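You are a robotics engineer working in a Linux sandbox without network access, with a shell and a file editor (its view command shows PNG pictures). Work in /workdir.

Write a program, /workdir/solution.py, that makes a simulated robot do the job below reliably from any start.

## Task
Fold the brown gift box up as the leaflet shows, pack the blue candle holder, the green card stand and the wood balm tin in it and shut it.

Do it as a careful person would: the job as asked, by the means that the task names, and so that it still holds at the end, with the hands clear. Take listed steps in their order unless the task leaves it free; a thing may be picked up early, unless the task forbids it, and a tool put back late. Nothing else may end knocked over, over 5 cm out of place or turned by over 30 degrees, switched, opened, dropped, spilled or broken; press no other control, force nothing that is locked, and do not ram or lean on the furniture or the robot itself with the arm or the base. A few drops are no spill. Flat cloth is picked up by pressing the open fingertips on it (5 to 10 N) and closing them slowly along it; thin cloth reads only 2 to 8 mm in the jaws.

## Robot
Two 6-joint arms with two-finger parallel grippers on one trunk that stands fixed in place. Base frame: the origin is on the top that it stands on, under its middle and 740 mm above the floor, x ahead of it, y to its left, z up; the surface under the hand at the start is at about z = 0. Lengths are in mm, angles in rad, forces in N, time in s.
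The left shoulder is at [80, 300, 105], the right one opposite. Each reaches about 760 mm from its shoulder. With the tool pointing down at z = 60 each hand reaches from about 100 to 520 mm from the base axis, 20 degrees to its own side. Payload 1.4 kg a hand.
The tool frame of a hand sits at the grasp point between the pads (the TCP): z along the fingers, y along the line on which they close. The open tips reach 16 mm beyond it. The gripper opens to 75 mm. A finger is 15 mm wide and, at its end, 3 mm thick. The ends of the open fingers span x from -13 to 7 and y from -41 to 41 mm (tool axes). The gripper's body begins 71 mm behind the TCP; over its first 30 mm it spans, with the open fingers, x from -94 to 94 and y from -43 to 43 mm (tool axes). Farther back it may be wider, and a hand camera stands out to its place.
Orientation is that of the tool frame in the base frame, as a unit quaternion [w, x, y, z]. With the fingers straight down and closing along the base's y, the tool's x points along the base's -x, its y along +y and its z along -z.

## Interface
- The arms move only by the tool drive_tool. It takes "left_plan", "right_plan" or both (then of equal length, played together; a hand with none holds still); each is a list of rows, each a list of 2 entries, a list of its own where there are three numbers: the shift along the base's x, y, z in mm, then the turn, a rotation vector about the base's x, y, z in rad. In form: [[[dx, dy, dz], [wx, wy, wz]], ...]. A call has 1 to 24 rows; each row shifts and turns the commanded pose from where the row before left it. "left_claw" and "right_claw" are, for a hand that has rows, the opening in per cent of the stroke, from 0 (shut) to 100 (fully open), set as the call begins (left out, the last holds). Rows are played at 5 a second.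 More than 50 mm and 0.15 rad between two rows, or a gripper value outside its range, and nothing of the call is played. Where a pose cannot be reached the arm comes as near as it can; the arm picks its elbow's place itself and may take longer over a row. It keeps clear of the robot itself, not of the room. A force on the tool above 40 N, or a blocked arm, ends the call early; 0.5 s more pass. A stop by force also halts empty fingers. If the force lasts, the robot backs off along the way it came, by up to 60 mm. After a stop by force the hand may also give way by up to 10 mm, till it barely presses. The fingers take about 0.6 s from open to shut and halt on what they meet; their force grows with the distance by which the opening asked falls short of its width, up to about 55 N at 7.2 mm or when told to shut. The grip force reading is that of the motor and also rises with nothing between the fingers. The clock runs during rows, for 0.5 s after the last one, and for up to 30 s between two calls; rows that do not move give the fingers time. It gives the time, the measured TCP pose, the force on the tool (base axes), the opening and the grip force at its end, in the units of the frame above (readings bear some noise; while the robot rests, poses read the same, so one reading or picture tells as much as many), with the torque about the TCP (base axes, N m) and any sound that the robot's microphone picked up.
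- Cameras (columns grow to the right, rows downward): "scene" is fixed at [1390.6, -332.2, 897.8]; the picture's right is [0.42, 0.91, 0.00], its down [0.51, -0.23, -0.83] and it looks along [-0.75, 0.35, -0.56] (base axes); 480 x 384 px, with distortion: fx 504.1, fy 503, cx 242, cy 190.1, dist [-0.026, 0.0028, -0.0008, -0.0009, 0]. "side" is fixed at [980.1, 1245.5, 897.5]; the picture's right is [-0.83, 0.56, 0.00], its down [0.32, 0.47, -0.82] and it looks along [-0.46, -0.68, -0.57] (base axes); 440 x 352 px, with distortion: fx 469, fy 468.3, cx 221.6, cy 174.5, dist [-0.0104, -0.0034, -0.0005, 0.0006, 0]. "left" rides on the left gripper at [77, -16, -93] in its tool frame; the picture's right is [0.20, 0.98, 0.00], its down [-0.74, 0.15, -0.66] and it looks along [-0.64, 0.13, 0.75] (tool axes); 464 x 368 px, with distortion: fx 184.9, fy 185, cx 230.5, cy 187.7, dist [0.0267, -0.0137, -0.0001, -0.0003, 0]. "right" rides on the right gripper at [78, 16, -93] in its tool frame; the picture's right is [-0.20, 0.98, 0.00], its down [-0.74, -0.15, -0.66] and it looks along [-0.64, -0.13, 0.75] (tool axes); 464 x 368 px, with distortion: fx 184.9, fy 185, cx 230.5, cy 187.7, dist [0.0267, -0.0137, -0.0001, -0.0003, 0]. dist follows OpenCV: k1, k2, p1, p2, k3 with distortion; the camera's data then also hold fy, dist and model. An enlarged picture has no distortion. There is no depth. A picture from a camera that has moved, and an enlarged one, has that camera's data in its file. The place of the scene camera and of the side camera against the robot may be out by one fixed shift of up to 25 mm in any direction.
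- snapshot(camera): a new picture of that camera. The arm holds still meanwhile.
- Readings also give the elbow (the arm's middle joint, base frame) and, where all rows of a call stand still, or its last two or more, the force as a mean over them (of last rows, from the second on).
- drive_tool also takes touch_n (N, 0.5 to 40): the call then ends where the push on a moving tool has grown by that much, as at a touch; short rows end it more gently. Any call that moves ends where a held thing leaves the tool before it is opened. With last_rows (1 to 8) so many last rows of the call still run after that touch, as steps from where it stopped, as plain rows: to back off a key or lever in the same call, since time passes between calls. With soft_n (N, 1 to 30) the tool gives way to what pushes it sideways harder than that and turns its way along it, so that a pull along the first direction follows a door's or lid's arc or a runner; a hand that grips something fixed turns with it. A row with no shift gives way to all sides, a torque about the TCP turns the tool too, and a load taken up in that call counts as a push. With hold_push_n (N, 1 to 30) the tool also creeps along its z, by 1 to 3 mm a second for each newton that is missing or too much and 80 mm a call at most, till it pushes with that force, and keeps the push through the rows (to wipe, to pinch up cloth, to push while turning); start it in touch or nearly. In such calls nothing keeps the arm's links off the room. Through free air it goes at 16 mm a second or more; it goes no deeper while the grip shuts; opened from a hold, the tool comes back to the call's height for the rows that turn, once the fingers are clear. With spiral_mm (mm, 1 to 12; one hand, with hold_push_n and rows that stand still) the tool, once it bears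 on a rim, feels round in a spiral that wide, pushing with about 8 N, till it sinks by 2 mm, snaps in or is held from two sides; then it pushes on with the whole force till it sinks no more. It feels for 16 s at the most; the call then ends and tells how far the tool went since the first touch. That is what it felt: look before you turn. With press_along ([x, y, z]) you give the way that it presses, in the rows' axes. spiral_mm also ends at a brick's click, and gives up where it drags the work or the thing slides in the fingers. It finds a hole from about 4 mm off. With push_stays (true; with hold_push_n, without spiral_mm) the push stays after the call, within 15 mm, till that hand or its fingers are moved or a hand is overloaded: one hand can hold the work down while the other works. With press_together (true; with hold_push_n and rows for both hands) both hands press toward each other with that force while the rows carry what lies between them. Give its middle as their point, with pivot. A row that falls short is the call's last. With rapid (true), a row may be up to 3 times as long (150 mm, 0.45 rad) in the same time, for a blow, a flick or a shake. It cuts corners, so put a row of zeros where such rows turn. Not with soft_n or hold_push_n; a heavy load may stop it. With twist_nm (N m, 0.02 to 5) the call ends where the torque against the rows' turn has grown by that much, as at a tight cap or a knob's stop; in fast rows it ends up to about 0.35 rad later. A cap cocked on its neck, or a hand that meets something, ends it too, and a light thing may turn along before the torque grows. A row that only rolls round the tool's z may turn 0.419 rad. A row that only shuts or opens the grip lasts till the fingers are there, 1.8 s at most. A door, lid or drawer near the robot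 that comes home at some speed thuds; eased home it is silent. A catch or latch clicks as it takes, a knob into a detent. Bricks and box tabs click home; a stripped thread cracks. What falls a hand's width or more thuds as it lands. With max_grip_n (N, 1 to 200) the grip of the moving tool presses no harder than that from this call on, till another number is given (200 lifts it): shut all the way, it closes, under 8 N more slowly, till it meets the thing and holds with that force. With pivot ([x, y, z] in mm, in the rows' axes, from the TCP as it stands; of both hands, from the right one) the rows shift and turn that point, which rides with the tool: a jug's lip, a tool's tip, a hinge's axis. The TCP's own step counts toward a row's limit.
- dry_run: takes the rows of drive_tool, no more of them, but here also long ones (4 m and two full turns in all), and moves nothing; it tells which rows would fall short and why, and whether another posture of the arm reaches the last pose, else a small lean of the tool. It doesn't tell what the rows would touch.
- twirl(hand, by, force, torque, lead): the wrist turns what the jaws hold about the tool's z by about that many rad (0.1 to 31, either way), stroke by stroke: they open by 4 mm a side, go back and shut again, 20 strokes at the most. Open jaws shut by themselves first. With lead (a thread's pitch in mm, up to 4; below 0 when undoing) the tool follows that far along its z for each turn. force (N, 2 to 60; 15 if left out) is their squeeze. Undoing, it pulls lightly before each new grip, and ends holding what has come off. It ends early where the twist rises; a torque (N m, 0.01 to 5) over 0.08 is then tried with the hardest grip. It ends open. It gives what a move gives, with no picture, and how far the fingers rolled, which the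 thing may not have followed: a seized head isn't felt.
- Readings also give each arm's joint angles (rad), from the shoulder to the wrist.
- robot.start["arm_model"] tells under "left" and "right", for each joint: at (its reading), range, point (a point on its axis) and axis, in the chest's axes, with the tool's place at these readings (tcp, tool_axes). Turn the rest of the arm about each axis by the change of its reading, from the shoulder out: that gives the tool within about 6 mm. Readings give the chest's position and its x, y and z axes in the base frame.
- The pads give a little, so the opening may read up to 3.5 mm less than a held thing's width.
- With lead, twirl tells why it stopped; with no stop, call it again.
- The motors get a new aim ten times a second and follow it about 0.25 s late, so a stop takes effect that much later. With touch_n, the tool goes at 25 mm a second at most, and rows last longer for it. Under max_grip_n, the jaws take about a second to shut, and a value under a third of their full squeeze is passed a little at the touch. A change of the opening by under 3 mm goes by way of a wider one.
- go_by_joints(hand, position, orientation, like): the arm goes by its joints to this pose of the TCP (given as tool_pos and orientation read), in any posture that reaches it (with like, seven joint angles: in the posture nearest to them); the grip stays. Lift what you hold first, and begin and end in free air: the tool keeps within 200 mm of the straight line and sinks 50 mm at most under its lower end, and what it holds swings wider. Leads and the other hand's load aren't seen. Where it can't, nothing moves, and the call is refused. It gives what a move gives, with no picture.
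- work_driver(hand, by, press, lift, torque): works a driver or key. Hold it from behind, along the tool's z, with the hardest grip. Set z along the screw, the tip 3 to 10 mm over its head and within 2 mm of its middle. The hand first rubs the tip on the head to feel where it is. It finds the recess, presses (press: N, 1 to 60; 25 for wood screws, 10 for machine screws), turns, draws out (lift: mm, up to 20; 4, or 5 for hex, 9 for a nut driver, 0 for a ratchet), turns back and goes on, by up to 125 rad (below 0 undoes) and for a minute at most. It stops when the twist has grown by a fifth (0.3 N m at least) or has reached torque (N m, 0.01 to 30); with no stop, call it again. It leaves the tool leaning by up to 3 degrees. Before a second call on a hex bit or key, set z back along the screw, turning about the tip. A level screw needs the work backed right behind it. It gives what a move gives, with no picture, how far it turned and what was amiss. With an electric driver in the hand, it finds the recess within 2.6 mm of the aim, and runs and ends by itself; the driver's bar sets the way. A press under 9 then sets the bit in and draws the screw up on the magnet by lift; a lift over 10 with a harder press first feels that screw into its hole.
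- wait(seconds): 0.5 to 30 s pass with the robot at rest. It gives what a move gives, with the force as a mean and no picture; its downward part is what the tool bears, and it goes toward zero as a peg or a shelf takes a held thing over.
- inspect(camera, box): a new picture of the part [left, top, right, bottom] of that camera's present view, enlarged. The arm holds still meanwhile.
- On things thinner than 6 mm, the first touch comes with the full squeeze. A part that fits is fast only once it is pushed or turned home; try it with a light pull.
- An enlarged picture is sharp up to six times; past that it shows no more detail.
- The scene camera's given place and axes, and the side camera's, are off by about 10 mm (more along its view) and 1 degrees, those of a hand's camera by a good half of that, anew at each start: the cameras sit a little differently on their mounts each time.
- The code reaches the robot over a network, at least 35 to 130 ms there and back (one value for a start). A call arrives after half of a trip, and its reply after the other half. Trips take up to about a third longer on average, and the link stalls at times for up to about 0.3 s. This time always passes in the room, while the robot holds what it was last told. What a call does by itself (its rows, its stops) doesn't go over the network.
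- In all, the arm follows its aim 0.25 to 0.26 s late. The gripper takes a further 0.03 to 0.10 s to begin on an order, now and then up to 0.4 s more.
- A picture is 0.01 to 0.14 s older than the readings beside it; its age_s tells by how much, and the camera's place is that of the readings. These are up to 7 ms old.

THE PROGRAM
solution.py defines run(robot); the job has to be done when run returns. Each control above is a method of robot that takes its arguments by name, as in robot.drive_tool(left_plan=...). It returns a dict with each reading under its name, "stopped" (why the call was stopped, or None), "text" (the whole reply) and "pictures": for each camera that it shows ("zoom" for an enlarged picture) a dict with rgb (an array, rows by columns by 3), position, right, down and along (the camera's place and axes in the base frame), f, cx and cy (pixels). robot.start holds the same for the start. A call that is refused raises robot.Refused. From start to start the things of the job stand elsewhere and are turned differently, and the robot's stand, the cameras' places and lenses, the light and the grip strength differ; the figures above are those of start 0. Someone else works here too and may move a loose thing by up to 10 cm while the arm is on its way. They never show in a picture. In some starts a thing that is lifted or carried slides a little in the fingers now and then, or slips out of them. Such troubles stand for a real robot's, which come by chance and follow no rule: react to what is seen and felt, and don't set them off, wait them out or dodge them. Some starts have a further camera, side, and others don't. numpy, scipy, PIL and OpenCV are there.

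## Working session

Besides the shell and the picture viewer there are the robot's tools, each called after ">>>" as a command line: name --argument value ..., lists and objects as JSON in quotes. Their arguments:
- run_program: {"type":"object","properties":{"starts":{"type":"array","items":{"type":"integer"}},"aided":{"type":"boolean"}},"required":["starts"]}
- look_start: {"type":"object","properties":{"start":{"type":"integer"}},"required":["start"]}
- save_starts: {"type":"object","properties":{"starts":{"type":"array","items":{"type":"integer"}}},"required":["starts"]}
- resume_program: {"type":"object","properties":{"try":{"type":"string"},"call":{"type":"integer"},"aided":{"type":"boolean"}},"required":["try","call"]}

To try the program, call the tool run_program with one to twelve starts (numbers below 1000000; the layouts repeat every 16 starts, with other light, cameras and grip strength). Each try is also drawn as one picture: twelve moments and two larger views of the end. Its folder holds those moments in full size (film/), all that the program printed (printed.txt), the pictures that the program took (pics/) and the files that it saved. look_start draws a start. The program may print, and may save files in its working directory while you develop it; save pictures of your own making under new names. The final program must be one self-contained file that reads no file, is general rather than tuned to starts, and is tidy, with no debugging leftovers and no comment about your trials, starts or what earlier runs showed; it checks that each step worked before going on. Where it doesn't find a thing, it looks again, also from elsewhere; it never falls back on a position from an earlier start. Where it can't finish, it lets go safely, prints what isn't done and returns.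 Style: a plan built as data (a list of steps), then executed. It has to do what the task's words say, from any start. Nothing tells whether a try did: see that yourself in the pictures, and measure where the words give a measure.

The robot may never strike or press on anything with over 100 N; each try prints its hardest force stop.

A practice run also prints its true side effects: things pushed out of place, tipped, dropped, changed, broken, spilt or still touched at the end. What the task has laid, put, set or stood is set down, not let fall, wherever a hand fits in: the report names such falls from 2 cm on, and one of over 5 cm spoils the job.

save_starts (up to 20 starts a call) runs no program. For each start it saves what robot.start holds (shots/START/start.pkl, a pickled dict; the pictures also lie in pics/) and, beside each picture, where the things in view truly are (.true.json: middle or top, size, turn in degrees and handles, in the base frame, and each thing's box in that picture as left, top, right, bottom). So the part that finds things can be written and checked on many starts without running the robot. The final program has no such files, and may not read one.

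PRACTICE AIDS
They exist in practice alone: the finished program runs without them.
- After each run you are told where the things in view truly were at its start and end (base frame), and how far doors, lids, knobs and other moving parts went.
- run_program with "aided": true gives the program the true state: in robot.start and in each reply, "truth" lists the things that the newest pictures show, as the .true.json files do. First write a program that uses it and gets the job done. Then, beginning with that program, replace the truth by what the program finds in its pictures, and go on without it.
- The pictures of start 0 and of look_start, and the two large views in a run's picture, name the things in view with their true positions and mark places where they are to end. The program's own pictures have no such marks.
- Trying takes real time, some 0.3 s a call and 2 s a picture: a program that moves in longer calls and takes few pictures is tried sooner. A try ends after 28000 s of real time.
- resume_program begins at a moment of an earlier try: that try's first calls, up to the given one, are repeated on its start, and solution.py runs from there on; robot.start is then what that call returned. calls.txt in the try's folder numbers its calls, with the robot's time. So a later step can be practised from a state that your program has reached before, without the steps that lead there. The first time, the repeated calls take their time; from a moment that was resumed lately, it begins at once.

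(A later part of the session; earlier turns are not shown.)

>>> run_program --starts '[200,201,202,203,204,205,206,207,208,211]'

```text
start 200: the program ran to its end; ended at 1381 s after 897 calls; force stops 3, the hardest at 40 N; side effects: none; picture: runs/084_start200/film.png
truly, at the start (base frame, mm): brown gift box middle [462.0, 274.0, 2.0], turned 111.0 degrees; blue candle holder middle [200.0, 2.0, 14.0], turned 77.0 degrees; brown gift box inside top [461.0, 273.0, 3.0], turned 111.0 degrees; green card stand middle [283.0, -18.0, 14.0], turned 77.0 degrees; wood balm tin middle [366.0, -38.0, 14.0], turned 77.0 degrees; folded green t-shirt middle [455.0, -245.0, 31.0], turned 91.0 degrees; folded green t-shirt middle [445.0, -249.0, 10.0], turned 89.0 degrees; brown gift box back wall middle [363.0, 236.0, 2.0], turned to -0.0 degrees (shut 90.0, open 0.0); brown gift box right side middle [422.0, 378.0, 2.0], turned to 0.0 degrees (shut 90.0, open 0.0); brown gift box right back ear middle [324.0, 340.0, 2.0], turned to 0.0 degrees (shut 90.0, open 0.0); brown gift box lid middle [269.0, 199.0, 2.0], turned to 0.0 degrees (shut 90.0, open 0.0); brown gift box front wall middle [561.0, 312.0, 2.0], turned to -0.0 degrees (shut 90.0, open 0.0); brown gift box left side middle [502.0, 170.0, 2.0], turned to 0.0 degrees (shut 90.0, open 0.0); brown gift box left back ear middle [403.0, 132.0, 2.0], turned to 0.0 degrees (shut 90.0, open 0.0); brown gift box right lid wing middle [229.0, 292.0, 2.0], turned to 0.0 degrees (shut 90.0, open 0.0); brown gift box right front ear middle [522.0, 416.0, 2.0], turned to -0.0 degrees (shut 90.0, open 0.0)
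truly, at the end (base frame, mm): brown gift box middle [317.0, 226.0, 2.0], turned -80.0 degrees; blue candle holder middle [295.0, 189.0, 13.0], turned 129.0 degrees; brown gift box inside top [318.0, 227.0, 3.0], turned -80.0 degrees; green card stand middle [310.0, 261.0, 13.0], turned -170.0 degrees; wood balm tin middle [364.0, 198.0, 13.0], turned 134.0 degrees; blue t-shirt middle [208.0, -283.0, 31.0], its own corners (two of the hem, then the upper outer ends) [[285.0, -276.0, 1.0], [213.0, -286.0, 1.0], [157.0, -182.0, 1.0], [262.0, -358.0, 1.0]], the middle of its top edge [123.0, -259.0, 5.0], 20% lying open; folded green t-shirt middle [455.0, -245.0, 31.0], turned 91.0 degrees; folded green t-shirt middle [445.0, -249.0, 10.0], turned 89.0 degrees; brown gift box left back ear middle [384.0, 298.0, 26.0], turned to 89.9 degrees (shut 90.0, open 0.0); brown gift box left lid wing middle [306.0, 308.0, 30.0], turned to 87.8 degrees (shut 90.0, open 0.0); brown gift box left side middle [302.0, 312.0, 26.0], turned to 89.3 degrees (shut 90.0, open 0.0); brown gift box back wall middle [398.0, 240.0, 26.0], turned to 88.7 degrees (shut 90.0, open 0.0); brown gift box lid middle [323.0, 227.0, 49.0], turned to 92.3 degrees (shut 90.0, open 0.0); box leaflet middle [161.0, 628.0, 133.0], turned 83.0 degrees; grey order tray middle [282.0, -25.0, 6.0], turned 78.0 degrees; brown gift box left front ear middle [230.0, 270.0, 26.0], turned to 89.6 degrees (shut 90.0, open 0.0)
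truly, parts that move: brown gift box back wall turns from 90 (shut) to 0 (open) degrees: -0 at the start, -1.3 to 90.5 on the way, 88.7 at the end; brown gift box right side turns from 90 (shut) to 0 (open) degrees: 0 at the start, 0 to 149.3 on the way, 89.3 at the end; brown gift box right back ear turns from 90 (shut) to 0 (open) degrees: 0 at the start, -27 to 172 on the way, 89.9 at the end; brown gift box lid turns from 90 (shut) to 0 (open) degrees: 0 at the start, -0.5 to 92.3 on the way, 92.3 at the end; brown gift box front wall turns from 90 (shut) to 0 (open) degrees: -0 at the start, -1.2 to 90.6 on the way, 89.4 at the end; brown gift box left side turns from 90 (shut) to 0 (open) degrees: 0 at the start, 0 to 148.9 on the way, 89.3 at the end; brown gift box left back ear turns from 90 (shut) to 0 (open) degrees: 0 at the start, -25.6 to 172 on the way, 89.9 at the end; brown gift box right lid wing turns from 90 (shut) to 0 (open) degrees: 0 at the start, 0 to 172 on the way, 94.9 at the end
crease the first wing: stopped in row 4 (left hand): the force on the tool passed its limit at 40 N (the readings are from after the stop); the commanded pose is now the measured one
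crease the first wing: stopped in row 4 (left hand): the force on the tool passed its limit at 40 N (the readings are from after the stop); the commanded pose is now the measured one
crease the second wing: stopped in row 4 (left hand): the force on the tool passed its limit at 40 N (the readings are from after the stop); the commanded pose is now the measured one
The box is packed and shut.

start 201: the program ran to its end; ended at 1441 s after 950 calls; force stops 3, the hardest at 40 N; side effects: none; picture: runs/084_start201/film.png
truly, at the start (base frame, mm): brown gift box middle [350.0, 282.0, 2.0], turned 101.0 degrees; blue candle holder middle [333.0, -25.0, 14.0], turned 96.0 degrees; brown gift box inside top [349.0, 282.0, 3.0], turned 101.0 degrees; green card stand middle [417.0, -16.0, 14.0], turned 96.0 degrees; wood balm tin middle [502.0, -8.0, 14.0], turned 96.0 degrees; folded green t-shirt middle [455.0, -245.0, 31.0], turned 91.0 degrees; brown gift box front wall middle [455.0, 302.0, 2.0], turned to -0.0 degrees (shut 90.0, open 0.0); folded green t-shirt middle [445.0, -249.0, 10.0], turned 89.0 degrees; brown gift box wall top middle [482.0, 307.0, 2.0], turned to -0.0 degrees (shut 90.0, open 0.0); brown gift box inner wall middle [509.0, 312.0, 2.0], turned to 0.0 degrees (shut 90.0, open 0.0); brown gift box right side middle [330.0, 391.0, 2.0], turned to 0.0 degrees (shut 90.0, open 0.0); brown gift box right front ear middle [435.0, 411.0, 2.0], turned to -0.0 degrees (shut 90.0, open 0.0); brown gift box left side middle [371.0, 173.0, 2.0], turned to 0.0 degrees (shut 90.0, open 0.0); brown gift box left front ear middle [476.0, 193.0, 2.0], turned to -0.0 degrees (shut 90.0, open 0.0); brown gift box back wall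 middle [246.0, 262.0, 2.0], turned to -0.0 degrees (shut 90.0, open 0.0); blue t-shirt middle [208.0, -283.0, 31.0], its own corners (two of the hem, then the upper outer ends) [[285.0, -276.0, 1.0], [213.0, -286.0, 1.0], [157.0, -182.0, 1.0], [262.0, -358.0, 1.0]], the middle of its top edge [123.0, -259.0, 5.0], 20% lying open
truly, at the end (base frame, mm): brown gift box middle [314.0, 228.0, 2.0], turned -83.0 degrees; blue candle holder middle [290.0, 191.0, 13.0], turned 126.0 degrees; brown gift box inside top [316.0, 228.0, 3.0], turned -83.0 degrees; green card stand middle [311.0, 266.0, 13.0], turned -175.0 degrees; wood balm tin middle [357.0, 199.0, 13.0], turned 134.0 degrees; blue t-shirt middle [208.0, -283.0, 31.0], its own corners (two of the hem, then the upper outer ends) [[285.0, -276.0, 1.0], [213.0, -286.0, 1.0], [157.0, -182.0, 1.0], [262.0, -358.0, 1.0]], the middle of its top edge [123.0, -259.0, 5.0], 20% lying open; folded green t-shirt middle [455.0, -245.0, 31.0], turned 91.0 degrees; folded green t-shirt middle [445.0, -249.0, 10.0], turned 89.0 degrees; brown gift box left back ear middle [385.0, 296.0, 26.0], turned to 89.7 degrees (shut 90.0, open 0.0); brown gift box left lid wing middle [306.0, 310.0, 30.0], turned to 87.7 degrees (shut 90.0, open 0.0); brown gift box left side middle [304.0, 314.0, 26.0], turned to 89.2 degrees (shut 90.0, open 0.0); brown gift box back wall middle [395.0, 238.0, 26.0], turned to 89.8 degrees (shut 90.0, open 0.0); brown gift box lid middle [319.0, 229.0, 49.0], turned to 91.0 degrees (shut 90.0, open 0.0); brown gift box left front ear middle [229.0, 276.0, 26.0], turned to 89.6 degrees (shut 90.0, open 0.0); brown gift box right back ear middle [399.0, 178.0, 26.0], turned to 89.6 degrees (shut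 90.0, open 0.0); grey order tray middle [417.0, -16.0, 6.0], turned 96.0 degrees
truly, parts that move: brown gift box front wall turns from 90 (shut) to 0 (open) degrees: -0 at the start, -4.5 to 90.6 on the way, 89.4 at the end; brown gift box wall top turns from 90 (shut) to 0 (open) degrees: -0 at the start, -0.2 to 98.3 on the way, 89.4 at the end; brown gift box inner wall turns from 90 (shut) to 0 (open) degrees: 0 at the start, -0.1 to 108 on the way, 89.8 at the end; brown gift box right side turns from 90 (shut) to 0 (open) degrees: 0 at the start, -0.1 to 150.3 on the way, 89.2 at the end; brown gift box right front ear turns from 90 (shut) to 0 (open) degrees: -0 at the start, -28.7 to 157.8 on the way, 89.6 at the end; brown gift box left side turns from 90 (shut) to 0 (open) degrees: 0 at the start, 0 to 148.7 on the way, 89.2 at the end; brown gift box left front ear turns from 90 (shut) to 0 (open) degrees: -0 at the start, -24.9 to 162.8 on the way, 89.6 at the end; brown gift box back wall turns from 90 (shut) to 0 (open) degrees: -0 at the start, -1.3 to 90.5 on the way, 89.8 at the end
crease the first side: stopped in row 4 (left hand): the force on the tool passed its limit at 40 N (the readings are from after the stop); the commanded pose is now the measured one
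crease the second side: stopped in row 3 (left hand): the force on the tool passed its limit at 40 N (the readings are from after the stop); the commanded pose is now the measured one
crease the first wing: stopped in row 3 (left hand): the force on the tool passed its limit at 40 N (the readings are from after the stop); the commanded pose is now the measured one
The box is packed and shut.

start 202: the program ran to its end; ended at 1413 s after 913 calls; force stops 1, the hardest at 40 N; side effects: none; picture: runs/084_start202/film.png
truly, at the start (base frame, mm): brown gift box middle [354.0, 273.0, 2.0], turned 94.0 degrees; blue candle holder middle [254.0, -18.0, 14.0], turned 83.0 degrees; brown gift box inside top [352.0, 273.0, 3.0], turned 94.0 degrees; green card stand middle [338.0, -29.0, 14.0], turned 83.0 degrees; wood balm tin middle [422.0, -40.0, 14.0], turned 83.0 degrees; folded green t-shirt middle [455.0, -245.0, 31.0], turned 91.0 degrees; brown gift box front wall middle [460.0, 280.0, 2.0], turned to -0.0 degrees (shut 90.0, open 0.0); folded green t-shirt middle [445.0, -249.0, 10.0], turned 89.0 degrees; brown gift box wall top middle [488.0, 281.0, 2.0], turned to -0.0 degrees (shut 90.0, open 0.0); brown gift box right side middle [347.0, 384.0, 2.0], turned to 0.0 degrees (shut 90.0, open 0.0); brown gift box right front ear middle [454.0, 391.0, 2.0], turned to -0.0 degrees (shut 90.0, open 0.0); brown gift box inner wall middle [515.0, 283.0, 2.0], turned to 0.0 degrees (shut 90.0, open 0.0); brown gift box left side middle [361.0, 162.0, 2.0], turned to 0.0 degrees (shut 90.0, open 0.0); brown gift box left front ear middle [468.0, 169.0, 2.0], turned to -0.0 degrees (shut 90.0, open 0.0); brown gift box back wall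 middle [248.0, 266.0, 2.0], turned to -0.0 degrees (shut 90.0, open 0.0); blue t-shirt middle [208.0, -283.0, 31.0], its own corners (two of the hem, then the upper outer ends) [[285.0, -276.0, 1.0], [213.0, -286.0, 1.0], [157.0, -182.0, 1.0], [262.0, -358.0, 1.0]], the middle of its top edge [123.0, -259.0, 5.0], 20% lying open
truly, at the end (base frame, mm): brown gift box middle [322.0, 228.0, 2.0], turned -81.0 degrees; blue candle holder middle [302.0, 190.0, 13.0], turned 128.0 degrees; brown gift box inside top [324.0, 228.0, 3.0], turned -81.0 degrees; green card stand middle [318.0, 263.0, 13.0], turned -170.0 degrees; wood balm tin middle [368.0, 201.0, 13.0], turned 138.0 degrees; folded green t-shirt middle [455.0, -245.0, 31.0], turned 91.0 degrees; blue t-shirt middle [208.0, -283.0, 31.0], its own corners (two of the hem, then the upper outer ends) [[285.0, -276.0, 1.0], [213.0, -286.0, 1.0], [157.0, -182.0, 1.0], [262.0, -358.0, 1.0]], the middle of its top edge [123.0, -259.0, 5.0], 20% lying open; folded green t-shirt middle [445.0, -249.0, 10.0], turned 89.0 degrees; brown gift box left back ear middle [390.0, 298.0, 26.0], turned to 90.0 degrees (shut 90.0, open 0.0); brown gift box left lid wing middle [311.0, 310.0, 31.0], turned to 87.7 degrees (shut 90.0, open 0.0); brown gift box left side middle [309.0, 313.0, 26.0], turned to 89.2 degrees (shut 90.0, open 0.0); brown gift box back wall middle [403.0, 240.0, 26.0], turned to 90.5 degrees (shut 90.0, open 0.0); brown gift box lid middle [327.0, 228.0, 50.0], turned to 90.1 degrees (shut 90.0, open 0.0); grey order tray middle [338.0, -29.0, 6.0], turned 83.0 degrees; brown gift box left front ear middle [236.0, 272.0, 26.0], turned to 89.6 degrees (shut 90.0, open 0.0); brown gift box wall top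 middle [245.0, 216.0, 51.0], turned to 88.8 degrees (shut 90.0, open 0.0)
truly, parts that move: brown gift box front wall turns from 90 (shut) to 0 (open) degrees: -0 at the start, -3 to 90.6 on the way, 89.4 at the end; brown gift box wall top turns from 90 (shut) to 0 (open) degrees: -0 at the start, -0.2 to 98.5 on the way, 88.8 at the end; brown gift box right side turns from 90 (shut) to 0 (open) degrees: 0 at the start, 0 to 149.3 on the way, 89.2 at the end; brown gift box right front ear turns from 90 (shut) to 0 (open) degrees: -0 at the start, -27.2 to 158.8 on the way, 89.6 at the end; brown gift box inner wall turns from 90 (shut) to 0 (open) degrees: 0 at the start, -0.1 to 107.9 on the way, 90.3 at the end; brown gift box left side turns from 90 (shut) to 0 (open) degrees: 0 at the start, -0.1 to 148.4 on the way, 89.2 at the end; brown gift box left front ear turns from 90 (shut) to 0 (open) degrees: -0 at the start, -23.6 to 164.6 on the way, 89.6 at the end; brown gift box back wall turns from 90 (shut) to 0 (open) degrees: -0 at the start, -1.7 to 90.5 on the way, 90.5 at the end
crease the second wing: stopped in row 4 (left hand): the force on the tool passed its limit at 40 N (the readings are from after the stop); the commanded pose is now the measured one
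pack the wood balm tin: the left hand missed the wood balm tin
The box is packed and shut.

start 203: the program ran to its end; ended at 1321 s after 842 calls; force stops 1, the hardest at 40 N; side effects: none; picture: runs/084_start203/film.png
truly, at the start (base frame, mm): brown gift box middle [450.0, 256.0, 2.0], turned 110.0 degrees; blue candle holder middle [275.0, -37.0, 14.0], turned 97.0 degrees; brown gift box inside top [449.0, 255.0, 3.0], turned 110.0 degrees; green card stand middle [360.0, -27.0, 14.0], turned 97.0 degrees; wood balm tin middle [444.0, -16.0, 14.0], turned 97.0 degrees; folded green t-shirt middle [455.0, -245.0, 31.0], turned 91.0 degrees; brown gift box right side middle [412.0, 360.0, 2.0], turned to 0.0 degrees (shut 90.0, open 0.0); folded green t-shirt middle [445.0, -249.0, 10.0], turned 89.0 degrees; brown gift box right back ear middle [313.0, 324.0, 2.0], turned to 0.0 degrees (shut 90.0, open 0.0); brown gift box back wall middle [350.0, 219.0, 2.0], turned to -0.0 degrees (shut 90.0, open 0.0); brown gift box front wall middle [550.0, 292.0, 2.0], turned to -0.0 degrees (shut 90.0, open 0.0); brown gift box right front ear middle [513.0, 397.0, 2.0], turned to -0.0 degrees (shut 90.0, open 0.0); brown gift box left side middle [488.0, 151.0, 2.0], turned to 0.0 degrees (shut 90.0, open 0.0); brown gift box wall top middle [576.0, 302.0, 2.0], turned to -0.0 degrees (shut 90.0, open 0.0); blue t-shirt middle [208.0, -283.0, 31.0], its own corners (two of the hem, then the upper outer ends) [[285.0, -276.0, 1.0], [213.0, -286.0, 1.0], [157.0, -182.0, 1.0], [262.0, -358.0, 1.0]], the middle of its top edge [123.0, -259.0, 5.0], 20% lying open; brown gift box right lid wing middle [218.0, 279.0, 2.0], turned to 0.0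 degrees (shut 90.0, open 0.0)
truly, at the end (base frame, mm): brown gift box middle [315.0, 229.0, 2.0], turned -83.0 degrees; blue candle holder middle [287.0, 190.0, 13.0], turned -173.0 degrees; brown gift box inside top [317.0, 229.0, 3.0], turned -83.0 degrees; green card stand middle [308.0, 263.0, 13.0], turned -173.0 degrees; wood balm tin middle [358.0, 201.0, 13.0], turned 151.0 degrees; blue t-shirt middle [208.0, -283.0, 31.0], its own corners (two of the hem, then the upper outer ends) [[285.0, -276.0, 1.0], [213.0, -286.0, 1.0], [157.0, -182.0, 1.0], [262.0, -358.0, 1.0]], the middle of its top edge [123.0, -259.0, 5.0], 20% lying open; folded green t-shirt middle [455.0, -245.0, 31.0], turned 91.0 degrees; folded green t-shirt middle [445.0, -249.0, 10.0], turned 89.0 degrees; brown gift box left back ear middle [386.0, 297.0, 26.0], turned to 89.6 degrees (shut 90.0, open 0.0); brown gift box left lid wing middle [307.0, 312.0, 30.0], turned to 87.8 degrees (shut 90.0, open 0.0); brown gift box left side middle [304.0, 315.0, 26.0], turned to 89.3 degrees (shut 90.0, open 0.0); brown gift box back wall middle [396.0, 239.0, 26.0], turned to 89.6 degrees (shut 90.0, open 0.0); brown gift box lid middle [320.0, 230.0, 49.0], turned to 91.3 degrees (shut 90.0, open 0.0); grey order tray middle [359.0, -27.0, 6.0], turned 97.0 degrees; brown gift box left front ear middle [230.0, 277.0, 26.0], turned to 89.6 degrees (shut 90.0, open 0.0); brown gift box right back ear middle [400.0, 180.0, 26.0], turned to 89.6 degrees (shut 90.0, open 0.0)
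truly, parts that move: brown gift box right side turns from 90 (shut) to 0 (open) degrees: 0 at the start, 0 to 149.4 on the way, 89.3 at the end; brown gift box right back ear turns from 90 (shut) to 0 (open) degrees: 0 at the start, -27.5 to 172 on the way, 89.6 at the end; brown gift box back wall turns from 90 (shut) to 0 (open) degrees: -0 at the start, -1.4 to 90.5 on the way, 89.6 at the end; brown gift box front wall turns from 90 (shut) to 0 (open) degrees: -0 at the start, -0.9 to 90.6 on the way, 89.4 at the end; brown gift box right front ear turns from 90 (shut) to 0 (open) degrees: -0 at the start, -27.3 to 160.3 on the way, 89.6 at the end; brown gift box left side turns from 90 (shut) to 0 (open) degrees: 0 at the start, 0 to 149 on the way, 89.3 at the end; brown gift box wall top turns from 90 (shut) to 0 (open) degrees: -0 at the start, -0.2 to 97.3 on the way, 89.5 at the end; brown gift box right lid wing turns from 90 (shut) to 0 (open) degrees: 0 at the start, 0 to 172 on the way, 95.7 at the end
crease the first side: stopped in row 4 (left hand): the force on the tool passed its limit at 40 N (the readings are from after the stop); the commanded pose is now the measured one
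The box is packed and shut.

start 204: the program ran to its end; ended at 1409 s after 923 calls; force stops 2, the hardest at 40 N; side effects: none; picture: runs/084_start204/film.png
truly, at the start (base frame, mm): brown gift box middle [295.0, 246.0, 2.0], turned 110.0 degrees; blue candle holder middle [317.0, -15.0, 14.0], turned 85.0 degrees; brown gift box inside top [293.0, 246.0, 3.0], turned 110.0 degrees; green card stand middle [401.0, -22.0, 14.0], turned 85.0 degrees; wood balm tin middle [486.0, -29.0, 14.0], turned 85.0 degrees; folded green t-shirt middle [455.0, -245.0, 31.0], turned 91.0 degrees; brown gift box front wall middle [394.0, 283.0, 2.0], turned to -0.0 degrees (shut 90.0, open 0.0); brown gift box wall top middle [421.0, 293.0, 2.0], turned to 0.0 degrees (shut 90.0, open 0.0); folded green t-shirt middle [445.0, -249.0, 10.0], turned 89.0 degrees; brown gift box inner wall middle [446.0, 303.0, 2.0], turned to 0.0 degrees (shut 90.0, open 0.0); brown gift box right front ear middle [357.0, 388.0, 2.0], turned to -0.0 degrees (shut 90.0, open 0.0); brown gift box left front ear middle [434.0, 180.0, 2.0], turned to -0.0 degrees (shut 90.0, open 0.0); brown gift box right side middle [256.0, 351.0, 2.0], turned to -0.0 degrees (shut 90.0, open 0.0); brown gift box left side middle [333.0, 142.0, 2.0], turned to -0.0 degrees (shut 90.0, open 0.0); blue t-shirt middle [208.0, -283.0, 31.0], its own corners (two of the hem, then the upper outer ends) [[285.0, -276.0, 1.0], [213.0, -286.0, 1.0], [157.0, -182.0, 1.0], [262.0, -358.0, 1.0]], the middle of its top edge [123.0, -259.0, 5.0], 20% lying open; brown gift box back wall middle [195.0, 209.0, 2.0], turned to -0.0 degrees (shut 90.0, open 0.0)
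truly, at the end (base frame, mm): brown gift box middle [318.0, 231.0, 2.0], turned -82.0 degrees; blue candle holder middle [296.0, 194.0, 13.0], turned 123.0 degrees; brown gift box inside top [319.0, 231.0, 3.0], turned -82.0 degrees; green card stand middle [313.0, 266.0, 13.0], turned -172.0 degrees; wood balm tin middle [362.0, 203.0, 13.0], turned 139.0 degrees; blue t-shirt middle [208.0, -283.0, 31.0], its own corners (two of the hem, then the upper outer ends) [[285.0, -276.0, 1.0], [213.0, -286.0, 1.0], [157.0, -182.0, 1.0], [262.0, -358.0, 1.0]], the middle of its top edge [123.0, -259.0, 5.0], 20% lying open; folded green t-shirt middle [455.0, -245.0, 31.0], turned 91.0 degrees; folded green t-shirt middle [445.0, -249.0, 10.0], turned 89.0 degrees; brown gift box left back ear middle [387.0, 300.0, 26.0], turned to 89.7 degrees (shut 90.0, open 0.0); brown gift box left lid wing middle [308.0, 313.0, 30.0], turned to 87.8 degrees (shut 90.0, open 0.0); brown gift box left side middle [305.0, 317.0, 26.0], turned to 89.3 degrees (shut 90.0, open 0.0); brown gift box back wall middle [398.0, 242.0, 26.0], turned to 90.1 degrees (shut 90.0, open 0.0); brown gift box lid middle [322.0, 231.0, 49.0], turned to 91.0 degrees (shut 90.0, open 0.0); brown gift box left front ear middle [232.0, 277.0, 26.0], turned to 89.6 degrees (shut 90.0, open 0.0); box leaflet middle [153.0, 632.0, 133.0], turned 69.0 degrees; grey order tray middle [401.0, -22.0, 6.0], turned 85.0 degrees
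truly, parts that move: brown gift box front wall turns from 90 (shut) to 0 (open) degrees: -0 at the start, -1.9 to 90.6 on the way, 89.4 at the end; brown gift box wall top turns from 90 (shut) to 0 (open) degrees: 0 at the start, -0.2 to 97.4 on the way, 88.8 at the end; brown gift box inner wall turns from 90 (shut) to 0 (open) degrees: 0 at the start, -0.1 to 107.7 on the way, 90.4 at the end; brown gift box right front ear turns from 90 (shut) to 0 (open) degrees: -0 at the start, -26.6 to 158.7 on the way, 89.6 at the end; brown gift box left front ear turns from 90 (shut) to 0 (open) degrees: -0 at the start, -25.9 to 163.9 on the way, 89.6 at the end; brown gift box right side turns from 90 (shut) to 0 (open) degrees: -0 at the start, -0 to 149.1 on the way, 89.3 at the end; brown gift box left side turns from 90 (shut) to 0 (open) degrees: -0 at the start, -0 to 149.1 on the way, 89.3 at the end; brown gift box back wall turns from 90 (shut) to 0 (open) degrees: -0 at the start, -1.5 to 90.5 on the way, 90.1 at the end
crease the first side: stopped in row 4 (left hand): the force on the tool passed its limit at 40 N (the readings are from after the stop); the commanded pose is now the measured one
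crease the first wing: stopped in row 4 (left hand): the force on the tool passed its limit at 40 N (the readings are from after the stop); the commanded pose is now the measured one
The box is packed and shut.

start 205: the program ran to its end; ended at 1427 s after 933 calls; force stops 1, the hardest at 40 N; side effects: none; picture: runs/084_start205/film.png
truly, at the start (base frame, mm): brown gift box middle [448.0, 233.0, 2.0], turned 83.0 degrees; blue candle holder middle [328.0, -23.0, 14.0], turned 86.0 degrees; brown gift box inside top [446.0, 233.0, 3.0], turned 83.0 degrees; green card stand middle [413.0, -29.0, 14.0], turned 86.0 degrees; wood balm tin middle [498.0, -34.0, 14.0], turned 86.0 degrees; folded green t-shirt middle [455.0, -245.0, 31.0], turned 91.0 degrees; folded green t-shirt middle [445.0, -249.0, 10.0], turned 89.0 degrees; brown gift box right back ear middle [356.0, 355.0, 2.0], turned to 0.0 degrees (shut 90.0, open 0.0); brown gift box back wall middle [342.0, 245.0, 2.0], turned to -0.0 degrees (shut 90.0, open 0.0); brown gift box right side middle [461.0, 343.0, 2.0], turned to 0.0 degrees (shut 90.0, open 0.0); brown gift box right lid wing middle [251.0, 357.0, 2.0], turned to 0.0 degrees (shut 90.0, open 0.0); brown gift box lid middle [242.0, 256.0, 2.0], turned to 0.0 degrees (shut 90.0, open 0.0); brown gift box right front ear middle [567.0, 330.0, 2.0], turned to -0.0 degrees (shut 90.0, open 0.0); brown gift box front wall middle [554.0, 220.0, 2.0], turned to -0.0 degrees (shut 90.0, open 0.0); brown gift box left back ear middle [330.0, 134.0, 2.0], turned to 0.0 degrees (shut 90.0, open 0.0); brown gift box left side middle [435.0, 122.0, 2.0], turned to 0.0 degrees (shut 90.0, open 0.0)
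truly, at the end (base frame, mm): brown gift box middle [321.0, 231.0, 2.0], turned -78.0 degrees; blue candle holder middle [298.0, 194.0, 13.0], turned 132.0 degrees; green card stand middle [313.0, 266.0, 13.0], turned -168.0 degrees; wood balm tin middle [367.0, 205.0, 13.0], turned 144.0 degrees; folded green t-shirt middle [455.0, -245.0, 31.0], turned 91.0 degrees; blue t-shirt middle [208.0, -283.0, 31.0], its own corners (two of the hem, then the upper outer ends) [[285.0, -276.0, 1.0], [213.0, -286.0, 1.0], [157.0, -182.0, 1.0], [262.0, -358.0, 1.0]], the middle of its top edge [123.0, -259.0, 5.0], 20% lying open; folded green t-shirt middle [445.0, -249.0, 10.0], turned 89.0 degrees; brown gift box left lid wing middle [308.0, 312.0, 31.0], turned to 87.7 degrees (shut 90.0, open 0.0); brown gift box left side middle [304.0, 316.0, 26.0], turned to 89.2 degrees (shut 90.0, open 0.0); brown gift box back wall middle [402.0, 247.0, 26.0], turned to 88.4 degrees (shut 90.0, open 0.0); brown gift box lid middle [328.0, 232.0, 50.0], turned to 91.8 degrees (shut 90.0, open 0.0); grey order tray middle [412.0, -29.0, 6.0], turned 86.0 degrees; brown gift box left front ear middle [233.0, 271.0, 26.0], turned to 89.6 degrees (shut 90.0, open 0.0); brown gift box right back ear middle [410.0, 189.0, 26.0], turned to 89.7 degrees (shut 90.0, open 0.0); brown gift box wall top middle [245.0, 215.0, 51.0], turned to 88.7 degrees (shut 90.0, open 0.0); brown gift box lid flap middle [252.0, 216.0, 30.0], turned to 88.0 degrees (shut 90.0, open 0.0)
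truly, parts that move: brown gift box right back ear turns from 90 (shut) to 0 (open) degrees: 0 at the start, -27.4 to 172 on the way, 89.7 at the end; brown gift box back wall turns from 90 (shut) to 0 (open) degrees: -0 at the start, -1.4 to 90.5 on the way, 88.4 at the end; brown gift box right side turns from 90 (shut) to 0 (open) degrees: 0 at the start, 0 to 149.3 on the way, 89.2 at the end; brown gift box right lid wing turns from 90 (shut) to 0 (open) degrees: 0 at the start, 0 to 172 on the way, 96.3 at the end; brown gift box lid turns from 90 (shut) to 0 (open) degrees: 0 at the start, -1.7 to 91.8 on the way, 91.8 at the end; brown gift box right front ear turns from 90 (shut) to 0 (open) degrees: -0 at the start, -27.3 to 158.9 on the way, 89.6 at the end; brown gift box front wall turns from 90 (shut) to 0 (open) degrees: -0 at the start, -1.9 to 90.6 on the way, 89.4 at the end; brown gift box left back ear turns from 90 (shut) to 0 (open) degrees: 0 at the start, -25.2 to 172 on the way, 89.7 at the end
crease the second side: stopped in row 4 (left hand): the force on the tool passed its limit at 40 N (the readings are from after the stop); the commanded pose is now the measured one
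The box is packed and shut.

start 206: the program ran to its end; ended at 1330 s after 844 calls; force stops 0; side effects: none; picture: runs/084_start206/film.png
truly, at the start (base frame, mm): brown gift box middle [356.0, 238.0, 2.0], turned 83.0 degrees; blue candle holder middle [323.0, -16.0, 14.0], turned 85.0 degrees; brown gift box inside top [354.0, 239.0, 3.0], turned 83.0 degrees; green card stand middle [408.0, -23.0, 14.0], turned 85.0 degrees; wood balm tin middle [493.0, -29.0, 14.0], turned 85.0 degrees; folded green t-shirt middle [455.0, -245.0, 31.0], turned 91.0 degrees; folded green t-shirt middle [445.0, -249.0, 10.0], turned 89.0 degrees; brown gift box right side middle [370.0, 349.0, 2.0], turned to 0.0 degrees (shut 90.0, open 0.0); brown gift box right front ear middle [476.0, 335.0, 2.0], turned to -0.0 degrees (shut 90.0, open 0.0); brown gift box front wall middle [462.0, 225.0, 2.0], turned to -0.0 degrees (shut 90.0, open 0.0); brown gift box wall top middle [489.0, 222.0, 2.0], turned to -0.0 degrees (shut 90.0, open 0.0); brown gift box inner wall middle [517.0, 218.0, 2.0], turned to 0.0 degrees (shut 90.0, open 0.0); brown gift box right back ear middle [265.0, 361.0, 2.0], turned to 0.0 degrees (shut 90.0, open 0.0); brown gift box back wall middle [251.0, 251.0, 2.0], turned to -0.0 degrees (shut 90.0, open 0.0); blue t-shirt middle [208.0, -283.0, 31.0], its own corners (two of the hem, then the upper outer ends) [[285.0, -276.0, 1.0], [213.0, -286.0, 1.0], [157.0, -182.0, 1.0], [262.0, -358.0, 1.0]], the middle of its top edge [123.0, -259.0, 5.0], 20% lying open; brown gift box left side middle [343.0, 128.0, 2.0], turned to 0.0 degrees (shut 90.0, open 0.0)
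truly, at the end (base frame, mm): brown gift box middle [305.0, 228.0, 2.0], turned -81.0 degrees; blue candle holder middle [284.0, 191.0, 13.0], turned 127.0 degrees; brown gift box inside top [306.0, 228.0, 3.0], turned -81.0 degrees; green card stand middle [301.0, 264.0, 13.0], turned -170.0 degrees; wood balm tin middle [347.0, 201.0, 13.0], turned 125.0 degrees; blue t-shirt middle [208.0, -283.0, 31.0], its own corners (two of the hem, then the upper outer ends) [[285.0, -276.0, 1.0], [213.0, -286.0, 1.0], [157.0, -182.0, 1.0], [262.0, -358.0, 1.0]], the middle of its top edge [123.0, -259.0, 5.0], 20% lying open; folded green t-shirt middle [455.0, -245.0, 31.0], turned 91.0 degrees; folded green t-shirt middle [445.0, -249.0, 10.0], turned 89.0 degrees; brown gift box left lid wing middle [294.0, 310.0, 31.0], turned to 87.7 degrees (shut 90.0, open 0.0); brown gift box left side middle [292.0, 313.0, 26.0], turned to 89.2 degrees (shut 90.0, open 0.0); brown gift box back wall middle [385.0, 240.0, 26.0], turned to 90.5 degrees (shut 90.0, open 0.0); brown gift box lid middle [309.0, 228.0, 50.0], turned to 90.2 degrees (shut 90.0, open 0.0); box leaflet middle [135.0, 623.0, 133.0], turned 83.0 degrees; grey order tray middle [408.0, -23.0, 6.0], turned 85.0 degrees; brown gift box left front ear middle [219.0, 273.0, 26.0], turned to 89.6 degrees (shut 90.0, open 0.0); brown gift box right back ear middle [391.0, 181.0, 26.0], turned to 90.0 degrees (shut 90.0, open 0.0)
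truly, parts that move: brown gift box right side turns from 90 (shut) to 0 (open) degrees: 0 at the start, 0 to 149.1 on the way, 89.2 at the end; brown gift box right front ear turns from 90 (shut) to 0 (open) degrees: -0 at the start, -26.7 to 157.8 on the way, 89.6 at the end; brown gift box front wall turns from 90 (shut) to 0 (open) degrees: -0 at the start, -3.3 to 90.7 on the way, 89.4 at the end; brown gift box wall top turns from 90 (shut) to 0 (open) degrees: -0 at the start, -0.2 to 98.5 on the way, 89.1 at the end; brown gift box inner wall turns from 90 (shut) to 0 (open) degrees: 0 at the start, -0.2 to 105.8 on the way, 90.1 at the end; brown gift box right back ear turns from 90 (shut) to 0 (open) degrees: 0 at the start, -26.8 to 172 on the way, 90 at the end; brown gift box back wall turns from 90 (shut) to 0 (open) degrees: -0 at the start, -1.4 to 90.5 on the way, 90.5 at the end; brown gift box left side turns from 90 (shut) to 0 (open) degrees: 0 at the start, 0 to 147.6 on the way, 89.2 at the end
The box is packed and shut.

start 207: the program ran to its end; ended at 1397 s after 889 calls; force stops 1, the hardest at 40 N; side effects: none; picture: runs/084_start207/film.png
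truly, at the start (base frame, mm): brown gift box middle [369.0, 266.0, 2.0], turned 115.0 degrees; blue candle holder middle [273.0, -15.0, 14.0], turned 88.0 degrees; brown gift box inside top [367.0, 266.0, 3.0], turned 115.0 degrees; green card stand middle [358.0, -17.0, 14.0], turned 88.0 degrees; wood balm tin middle [443.0, -19.0, 14.0], turned 88.0 degrees; folded green t-shirt middle [455.0, -245.0, 31.0], turned 91.0 degrees; folded green t-shirt middle [445.0, -249.0, 10.0], turned 89.0 degrees; brown gift box front wall middle [465.0, 312.0, 2.0], turned to -0.0 degrees (shut 90.0, open 0.0); brown gift box wall top middle [490.0, 324.0, 2.0], turned to -0.0 degrees (shut 90.0, open 0.0); brown gift box right side middle [321.0, 367.0, 2.0], turned to 0.0 degrees (shut 90.0, open 0.0); brown gift box right front ear middle [419.0, 413.0, 2.0], turned to -0.0 degrees (shut 90.0, open 0.0); brown gift box inner wall middle [515.0, 335.0, 2.0], turned to 0.0 degrees (shut 90.0, open 0.0); brown gift box left side middle [416.0, 166.0, 2.0], turned to 0.0 degrees (shut 90.0, open 0.0); brown gift box left front ear middle [513.0, 212.0, 2.0], turned to -0.0 degrees (shut 90.0, open 0.0); brown gift box back wall middle [273.0, 221.0, 2.0], turned to -0.0 degrees (shut 90.0, open 0.0); blue t-shirt middle [208.0, -283.0, 31.0], its own corners (two of the hem, then the upper outer ends) [[285.0, -276.0, 1.0], [213.0, -286.0, 1.0], [157.0, -182.0, 1.0], [262.0, -358.0, 1.0]], the middle of its top edge [123.0, -259.0, 5.0], 20% lying open
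truly, at the end (base frame, mm): brown gift box middle [306.0, 228.0, 2.0], turned -84.0 degrees; brown gift box inside top [308.0, 228.0, 3.0], turned -84.0 degrees; green card stand middle [302.0, 264.0, 13.0], turned -175.0 degrees; wood balm tin middle [351.0, 199.0, 13.0], turned 141.0 degrees; blue t-shirt middle [208.0, -283.0, 31.0], its own corners (two of the hem, then the upper outer ends) [[285.0, -276.0, 1.0], [213.0, -286.0, 1.0], [157.0, -182.0, 1.0], [262.0, -358.0, 1.0]], the middle of its top edge [123.0, -259.0, 5.0], 20% lying open; folded green t-shirt middle [455.0, -245.0, 31.0], turned 91.0 degrees; folded green t-shirt middle [445.0, -249.0, 10.0], turned 89.0 degrees; brown gift box left back ear middle [378.0, 295.0, 26.0], turned to 89.8 degrees (shut 90.0, open 0.0); brown gift box left lid wing middle [301.0, 311.0, 31.0], turned to 87.8 degrees (shut 90.0, open 0.0); brown gift box left side middle [297.0, 314.0, 26.0], turned to 89.3 degrees (shut 90.0, open 0.0); brown gift box back wall middle [388.0, 237.0, 26.0], turned to 88.4 degrees (shut 90.0, open 0.0); brown gift box lid middle [312.0, 229.0, 49.0], turned to 92.4 degrees (shut 90.0, open 0.0); brown gift box left front ear middle [222.0, 277.0, 26.0], turned to 89.6 degrees (shut 90.0, open 0.0); grey order tray middle [358.0, -17.0, 6.0], turned 89.0 degrees; brown gift box right back ear middle [390.0, 178.0, 26.0], turned to 89.7 degrees (shut 90.0, open 0.0); box leaflet middle [123.0, 649.0, 133.0], turned 102.0 degrees
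truly, parts that move: brown gift box front wall turns from 90 (shut) to 0 (open) degrees: -0 at the start, -2 to 90.6 on the way, 89.4 at the end; brown gift box wall top turns from 90 (shut) to 0 (open) degrees: -0 at the start, -0.2 to 97.4 on the way, 88.5 at the end; brown gift box right side turns from 90 (shut) to 0 (open) degrees: 0 at the start, 0 to 149.6 on the way, 89.3 at the end; brown gift box right front ear turns from 90 (shut) to 0 (open) degrees: -0 at the start, -27.6 to 161.8 on the way, 89.6 at the end; brown gift box inner wall turns from 90 (shut) to 0 (open) degrees: 0 at the start, -0.1 to 104.8 on the way, 90.6 at the end; brown gift box left side turns from 90 (shut) to 0 (open) degrees: 0 at the start, 0 to 149.1 on the way, 89.3 at the end; brown gift box left front ear turns from 90 (shut) to 0 (open) degrees: -0 at the start, -26.1 to 163.2 on the way, 89.6 at the end; brown gift box back wall turns from 90 (shut) to 0 (open) degrees: -0 at the start, -1.7 to 90.5 on the way, 88.4 at the end
crease the second side: stopped in row 2 (left hand): the force on the tool passed its limit at 40 N (the readings are from after the stop); the commanded pose is now the measured one
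The box is packed and shut.

start 208: the program ran to its end; ended at 1319 s after 856 calls; force stops 0; side effects: none; picture: runs/084_start208/film.png
truly, at the start (base frame, mm): brown gift box middle [383.0, 250.0, 2.0], turned 94.0 degrees; blue candle holder middle [334.0, -29.0, 14.0], turned 89.0 degrees; brown gift box inside top [381.0, 250.0, 3.0], turned 94.0 degrees; green card stand middle [419.0, -31.0, 14.0], turned 89.0 degrees; wood balm tin middle [504.0, -33.0, 14.0], turned 89.0 degrees; folded green t-shirt middle [455.0, -245.0, 31.0], turned 91.0 degrees; folded green t-shirt middle [445.0, -249.0, 10.0], turned 89.0 degrees; brown gift box right side middle [375.0, 361.0, 2.0], turned to 0.0 degrees (shut 90.0, open 0.0); brown gift box front wall middle [489.0, 258.0, 2.0], turned to -0.0 degrees (shut 90.0, open 0.0); brown gift box right front ear middle [482.0, 368.0, 2.0], turned to -0.0 degrees (shut 90.0, open 0.0); brown gift box wall top middle [517.0, 260.0, 2.0], turned to -0.0 degrees (shut 90.0, open 0.0); brown gift box back wall middle [277.0, 243.0, 2.0], turned to -0.0 degrees (shut 90.0, open 0.0); brown gift box right back ear middle [270.0, 353.0, 2.0], turned to 0.0 degrees (shut 90.0, open 0.0); brown gift box inner wall middle [544.0, 261.0, 2.0], turned to 0.0 degrees (shut 90.0, open 0.0); brown gift box left side middle [391.0, 139.0, 2.0], turned to 0.0 degrees (shut 90.0, open 0.0); blue t-shirt middle [208.0, -283.0, 31.0], its own corners (two of the hem, then the upper outer ends) [[285.0, -276.0, 1.0], [213.0, -286.0, 1.0], [157.0, -182.0, 1.0], [262.0, -358.0, 1.0]], the middle of its top edge [123.0, -259.0, 5.0], 20% lying open
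truly, at the end (base frame, mm): brown gift box middle [311.0, 227.0, 2.0], turned -84.0 degrees; blue candle holder middle [287.0, 186.0, 13.0], turned 126.0 degrees; brown gift box inside top [313.0, 227.0, 3.0], turned -84.0 degrees; green card stand middle [305.0, 260.0, 13.0], turned -175.0 degrees; wood balm tin middle [351.0, 195.0, 13.0], turned 124.0 degrees; blue t-shirt middle [208.0, -283.0, 31.0], its own corners (two of the hem, then the upper outer ends) [[285.0, -276.0, 1.0], [213.0, -286.0, 1.0], [157.0, -182.0, 1.0], [262.0, -358.0, 1.0]], the middle of its top edge [123.0, -259.0, 5.0], 20% lying open; folded green t-shirt middle [455.0, -245.0, 31.0], turned 91.0 degrees; folded green t-shirt middle [445.0, -249.0, 10.0], turned 89.0 degrees; brown gift box left back ear middle [383.0, 293.0, 26.0], turned to 90.5 degrees (shut 90.0, open 0.0); brown gift box left lid wing middle [306.0, 309.0, 30.0], turned to 87.8 degrees (shut 90.0, open 0.0); brown gift box left side middle [303.0, 313.0, 26.0], turned to 89.4 degrees (shut 90.0, open 0.0); brown gift box back wall middle [393.0, 235.0, 26.0], turned to 88.8 degrees (shut 90.0, open 0.0); brown gift box lid middle [317.0, 227.0, 49.0], turned to 92.4 degrees (shut 90.0, open 0.0); brown gift box left front ear middle [227.0, 276.0, 26.0], turned to 89.6 degrees (shut 90.0, open 0.0); grey order tray middle [419.0, -31.0, 6.0], turned 89.0 degrees; brown gift box wall top middle [233.0, 219.0, 51.0], turned to 89.6 degrees (shut 90.0, open 0.0)
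truly, parts that move: brown gift box right side turns from 90 (shut) to 0 (open) degrees: 0 at the start, 0 to 149 on the way, 89.4 at the end; brown gift box front wall turns from 90 (shut) to 0 (open) degrees: -0 at the start, -1 to 90.6 on the way, 89.4 at the end; brown gift box right front ear turns from 90 (shut) to 0 (open) degrees: -0 at the start, -26.4 to 161.2 on the way, 89.6 at the end; brown gift box wall top turns from 90 (shut) to 0 (open) degrees: -0 at the start, -0.2 to 98.7 on the way, 89.6 at the end; brown gift box back wall turns from 90 (shut) to 0 (open) degrees: -0 at the start, -1.4 to 90.5 on the way, 88.8 at the end; brown gift box right back ear turns from 90 (shut) to 0 (open) degrees: 0 at the start, -26.6 to 172 on the way, 90.3 at the end; brown gift box inner wall turns from 90 (shut) to 0 (open) degrees: 0 at the start, -0.1 to 106.8 on the way, 89.6 at the end; brown gift box left side turns from 90 (shut) to 0 (open) degrees: 0 at the start, 0 to 148.8 on the way, 89.4 at the end
The box is packed and shut.

start 211: the program ran to its end; ended at 1458 s after 931 calls; force stops 0; side effects: none; picture: runs/084_start211/film.png
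truly, at the start (base frame, mm): brown gift box middle [282.0, 260.0, 2.0], turned 96.0 degrees; blue candle holder middle [315.0, -10.0, 14.0], turned 86.0 degrees; brown gift box inside top [280.0, 260.0, 3.0], turned 96.0 degrees; green card stand middle [399.0, -16.0, 14.0], turned 86.0 degrees; wood balm tin middle [484.0, -22.0, 14.0], turned 86.0 degrees; folded green t-shirt middle [455.0, -245.0, 31.0], turned 91.0 degrees; brown gift box front wall middle [388.0, 270.0, 2.0], turned to -0.0 degrees (shut 90.0, open 0.0); brown gift box wall top middle [416.0, 273.0, 2.0], turned to 0.0 degrees (shut 90.0, open 0.0); folded green t-shirt middle [445.0, -249.0, 10.0], turned 89.0 degrees; brown gift box inner wall middle [443.0, 276.0, 2.0], turned to 0.0 degrees (shut 90.0, open 0.0); brown gift box right front ear middle [378.0, 381.0, 2.0], turned to 0.0 degrees (shut 90.0, open 0.0); brown gift box left front ear middle [400.0, 160.0, 2.0], turned to 0.0 degrees (shut 90.0, open 0.0); brown gift box right side middle [271.0, 371.0, 2.0], turned to -0.0 degrees (shut 90.0, open 0.0); blue t-shirt middle [208.0, -283.0, 31.0], its own corners (two of the hem, then the upper outer ends) [[285.0, -276.0, 1.0], [213.0, -286.0, 1.0], [157.0, -182.0, 1.0], [262.0, -358.0, 1.0]], the middle of its top edge [123.0, -259.0, 5.0], 20% lying open; brown gift box left side middle [293.0, 149.0, 2.0], turned to 0.0 degrees (shut 90.0, open 0.0); brown gift box back wall middle [176.0, 249.0, 2.0], turned to 0.1 degrees (shut 90.0, open 0.0)
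truly, at the end (base frame, mm): brown gift box middle [306.0, 226.0, 2.0], turned -82.0 degrees; blue candle holder middle [283.0, 190.0, 13.0], turned 127.0 degrees; green card stand middle [300.0, 259.0, 13.0], turned -172.0 degrees; wood balm tin middle [350.0, 195.0, 13.0], turned 125.0 degrees; folded green t-shirt middle [455.0, -245.0, 31.0], turned 91.0 degrees; blue t-shirt middle [208.0, -283.0, 31.0], its own corners (two of the hem, then the upper outer ends) [[285.0, -276.0, 1.0], [213.0, -286.0, 1.0], [157.0, -182.0, 1.0], [262.0, -358.0, 1.0]], the middle of its top edge [123.0, -259.0, 5.0], 20% lying open; folded green t-shirt middle [445.0, -249.0, 10.0], turned 89.0 degrees; brown gift box left back ear middle [376.0, 295.0, 26.0], turned to 89.6 degrees (shut 90.0, open 0.0); brown gift box left lid wing middle [298.0, 308.0, 31.0], turned to 87.7 degrees (shut 90.0, open 0.0); brown gift box left side middle [294.0, 312.0, 26.0], turned to 89.2 degrees (shut 90.0, open 0.0); box leaflet middle [197.0, 628.0, 133.0], turned 79.0 degrees; brown gift box back wall middle [387.0, 237.0, 26.0], turned to 89.0 degrees (shut 90.0, open 0.0); brown gift box lid middle [312.0, 227.0, 50.0], turned to 91.5 degrees (shut 90.0, open 0.0); grey order tray middle [400.0, -15.0, 6.0], turned 86.0 degrees; brown gift box left front ear middle [221.0, 272.0, 26.0], turned to 89.6 degrees (shut 90.0, open 0.0); brown gift box right back ear middle [392.0, 178.0, 26.0], turned to 89.5 degrees (shut 90.0, open 0.0)
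truly, parts that move: brown gift box front wall turns from 90 (shut) to 0 (open) degrees: -0 at the start, -2.1 to 90.6 on the way, 89.4 at the end; brown gift box wall top turns from 90 (shut) to 0 (open) degrees: 0 at the start, -0.2 to 97.6 on the way, 89.8 at the end; brown gift box inner wall turns from 90 (shut) to 0 (open) degrees: 0 at the start, -0.1 to 108.2 on the way, 89.3 at the end; brown gift box right front ear turns from 90 (shut) to 0 (open) degrees: 0 at the start, -28.2 to 159.1 on the way, 89.6 at the end; brown gift box left front ear turns from 90 (shut) to 0 (open) degrees: 0 at the start, -24.8 to 163.4 on the way, 89.6 at the end; brown gift box right side turns from 90 (shut) to 0 (open) degrees: -0 at the start, -0.1 to 150 on the way, 89.2 at the end; brown gift box left side turns from 90 (shut) to 0 (open) degrees: 0 at the start, 0 to 148.7 on the way, 89.2 at the end; brown gift box back wall turns from 90 (shut) to 0 (open) degrees: 0.1 at the start, -3.1 to 90.5 on the way, 89 at the end
free the blank from what lies on it: left hand out of reach
The box is packed and shut.
```

```bash
cd /workdir; cp -r src src_084; ls runs/084_start200 runs/084_start200/film; ls runs/084_start200/pics | tail -5
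```

```text
runs/084_start200:
calls.txt
film
film.png
pics
printed.txt
solution.py

runs/084_start200/film:
00_0s.png
01_36s.png
02_89s.png
03_139s.png
04_225s.png
05_315s.png
06_491s.png
07_673s.png
08_833s.png
09_973s.png
10_1202s.png
11_1381s.png
928_right.png
945_left.json
945_left.png
948_left.json
948_left.png
```

View /workdir/runs/084_start200/film.png

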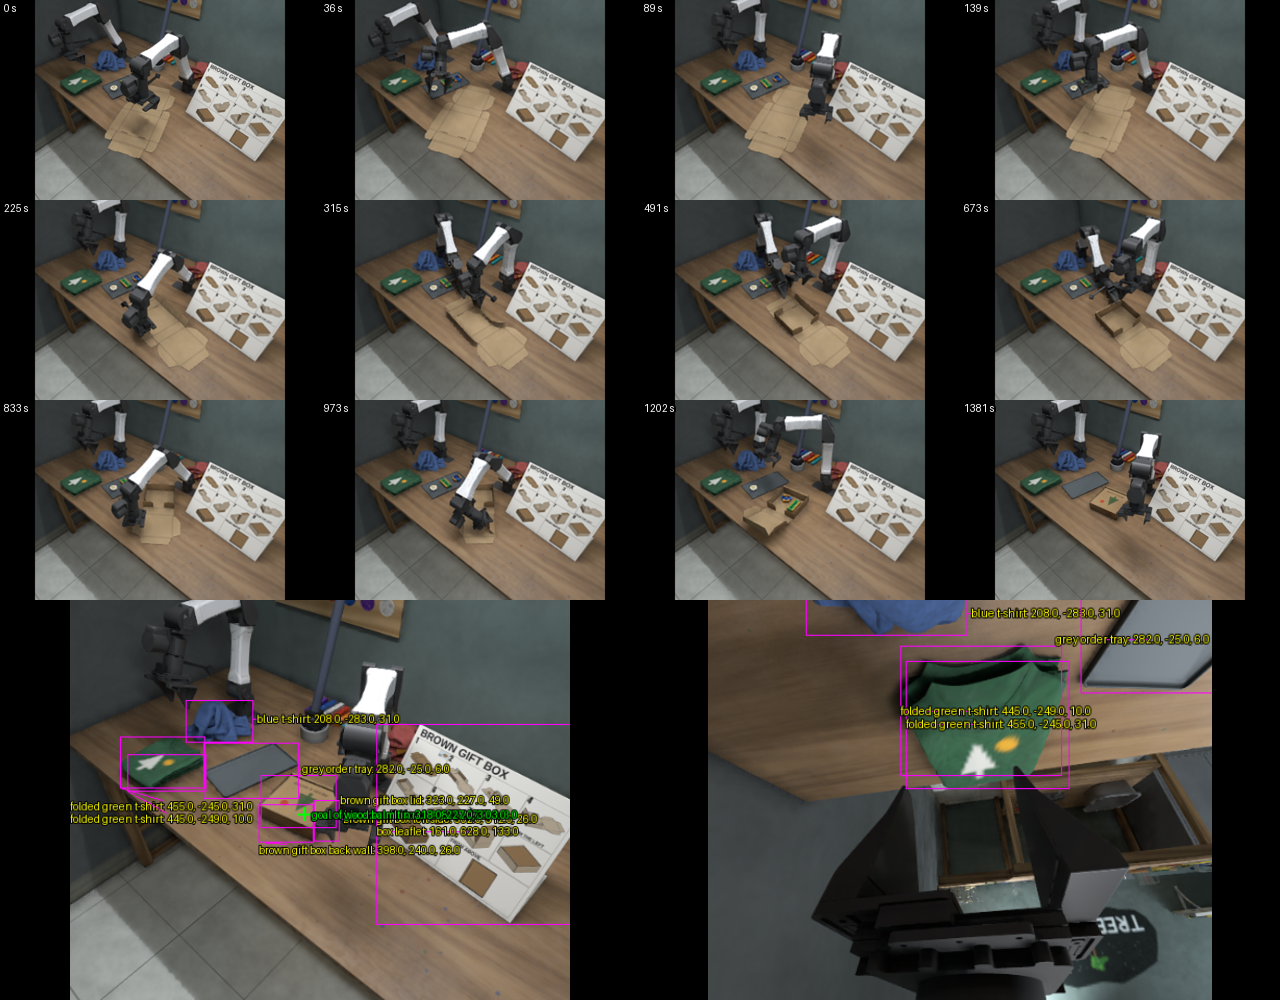

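```bash
cd /workdir && cat > dev/ends.py <<'EOF'
import sys,glob,re,cv2,numpy as np
run=sys.argv[1];tiles=[]
for d in sorted(glob.glob(f'runs/{run}_*')):
    fs=sorted(glob.glob(d+'/pics/*_left.png'),key=lambda f:int(re.findall(r'(\d+)_left',f)[0]))[-2:]
    for f in fs:
        im=cv2.imread(f)[30:230,112:352];im=cv2.resize(im,None,fx=1.4,fy=1.4,interpolation=cv2.INTER_CUBIC)
        im=np.clip(im*(110/im.mean()),0,255).astype(np.uint8)
        cv2.putText(im,d.split('start')[1],(4,16),0,.55,(0,255,255),1);tiles.append(im)
while len(tiles)%4: tiles.append(tiles[0]*0)
cv2.imwrite('/tmp/ends.png',np.vstack([np.hstack(tiles[i:i+4]) for i in range(0,len(tiles),4)]))
EOF
python3 dev/ends.py 084
```

```text
(no output)
```

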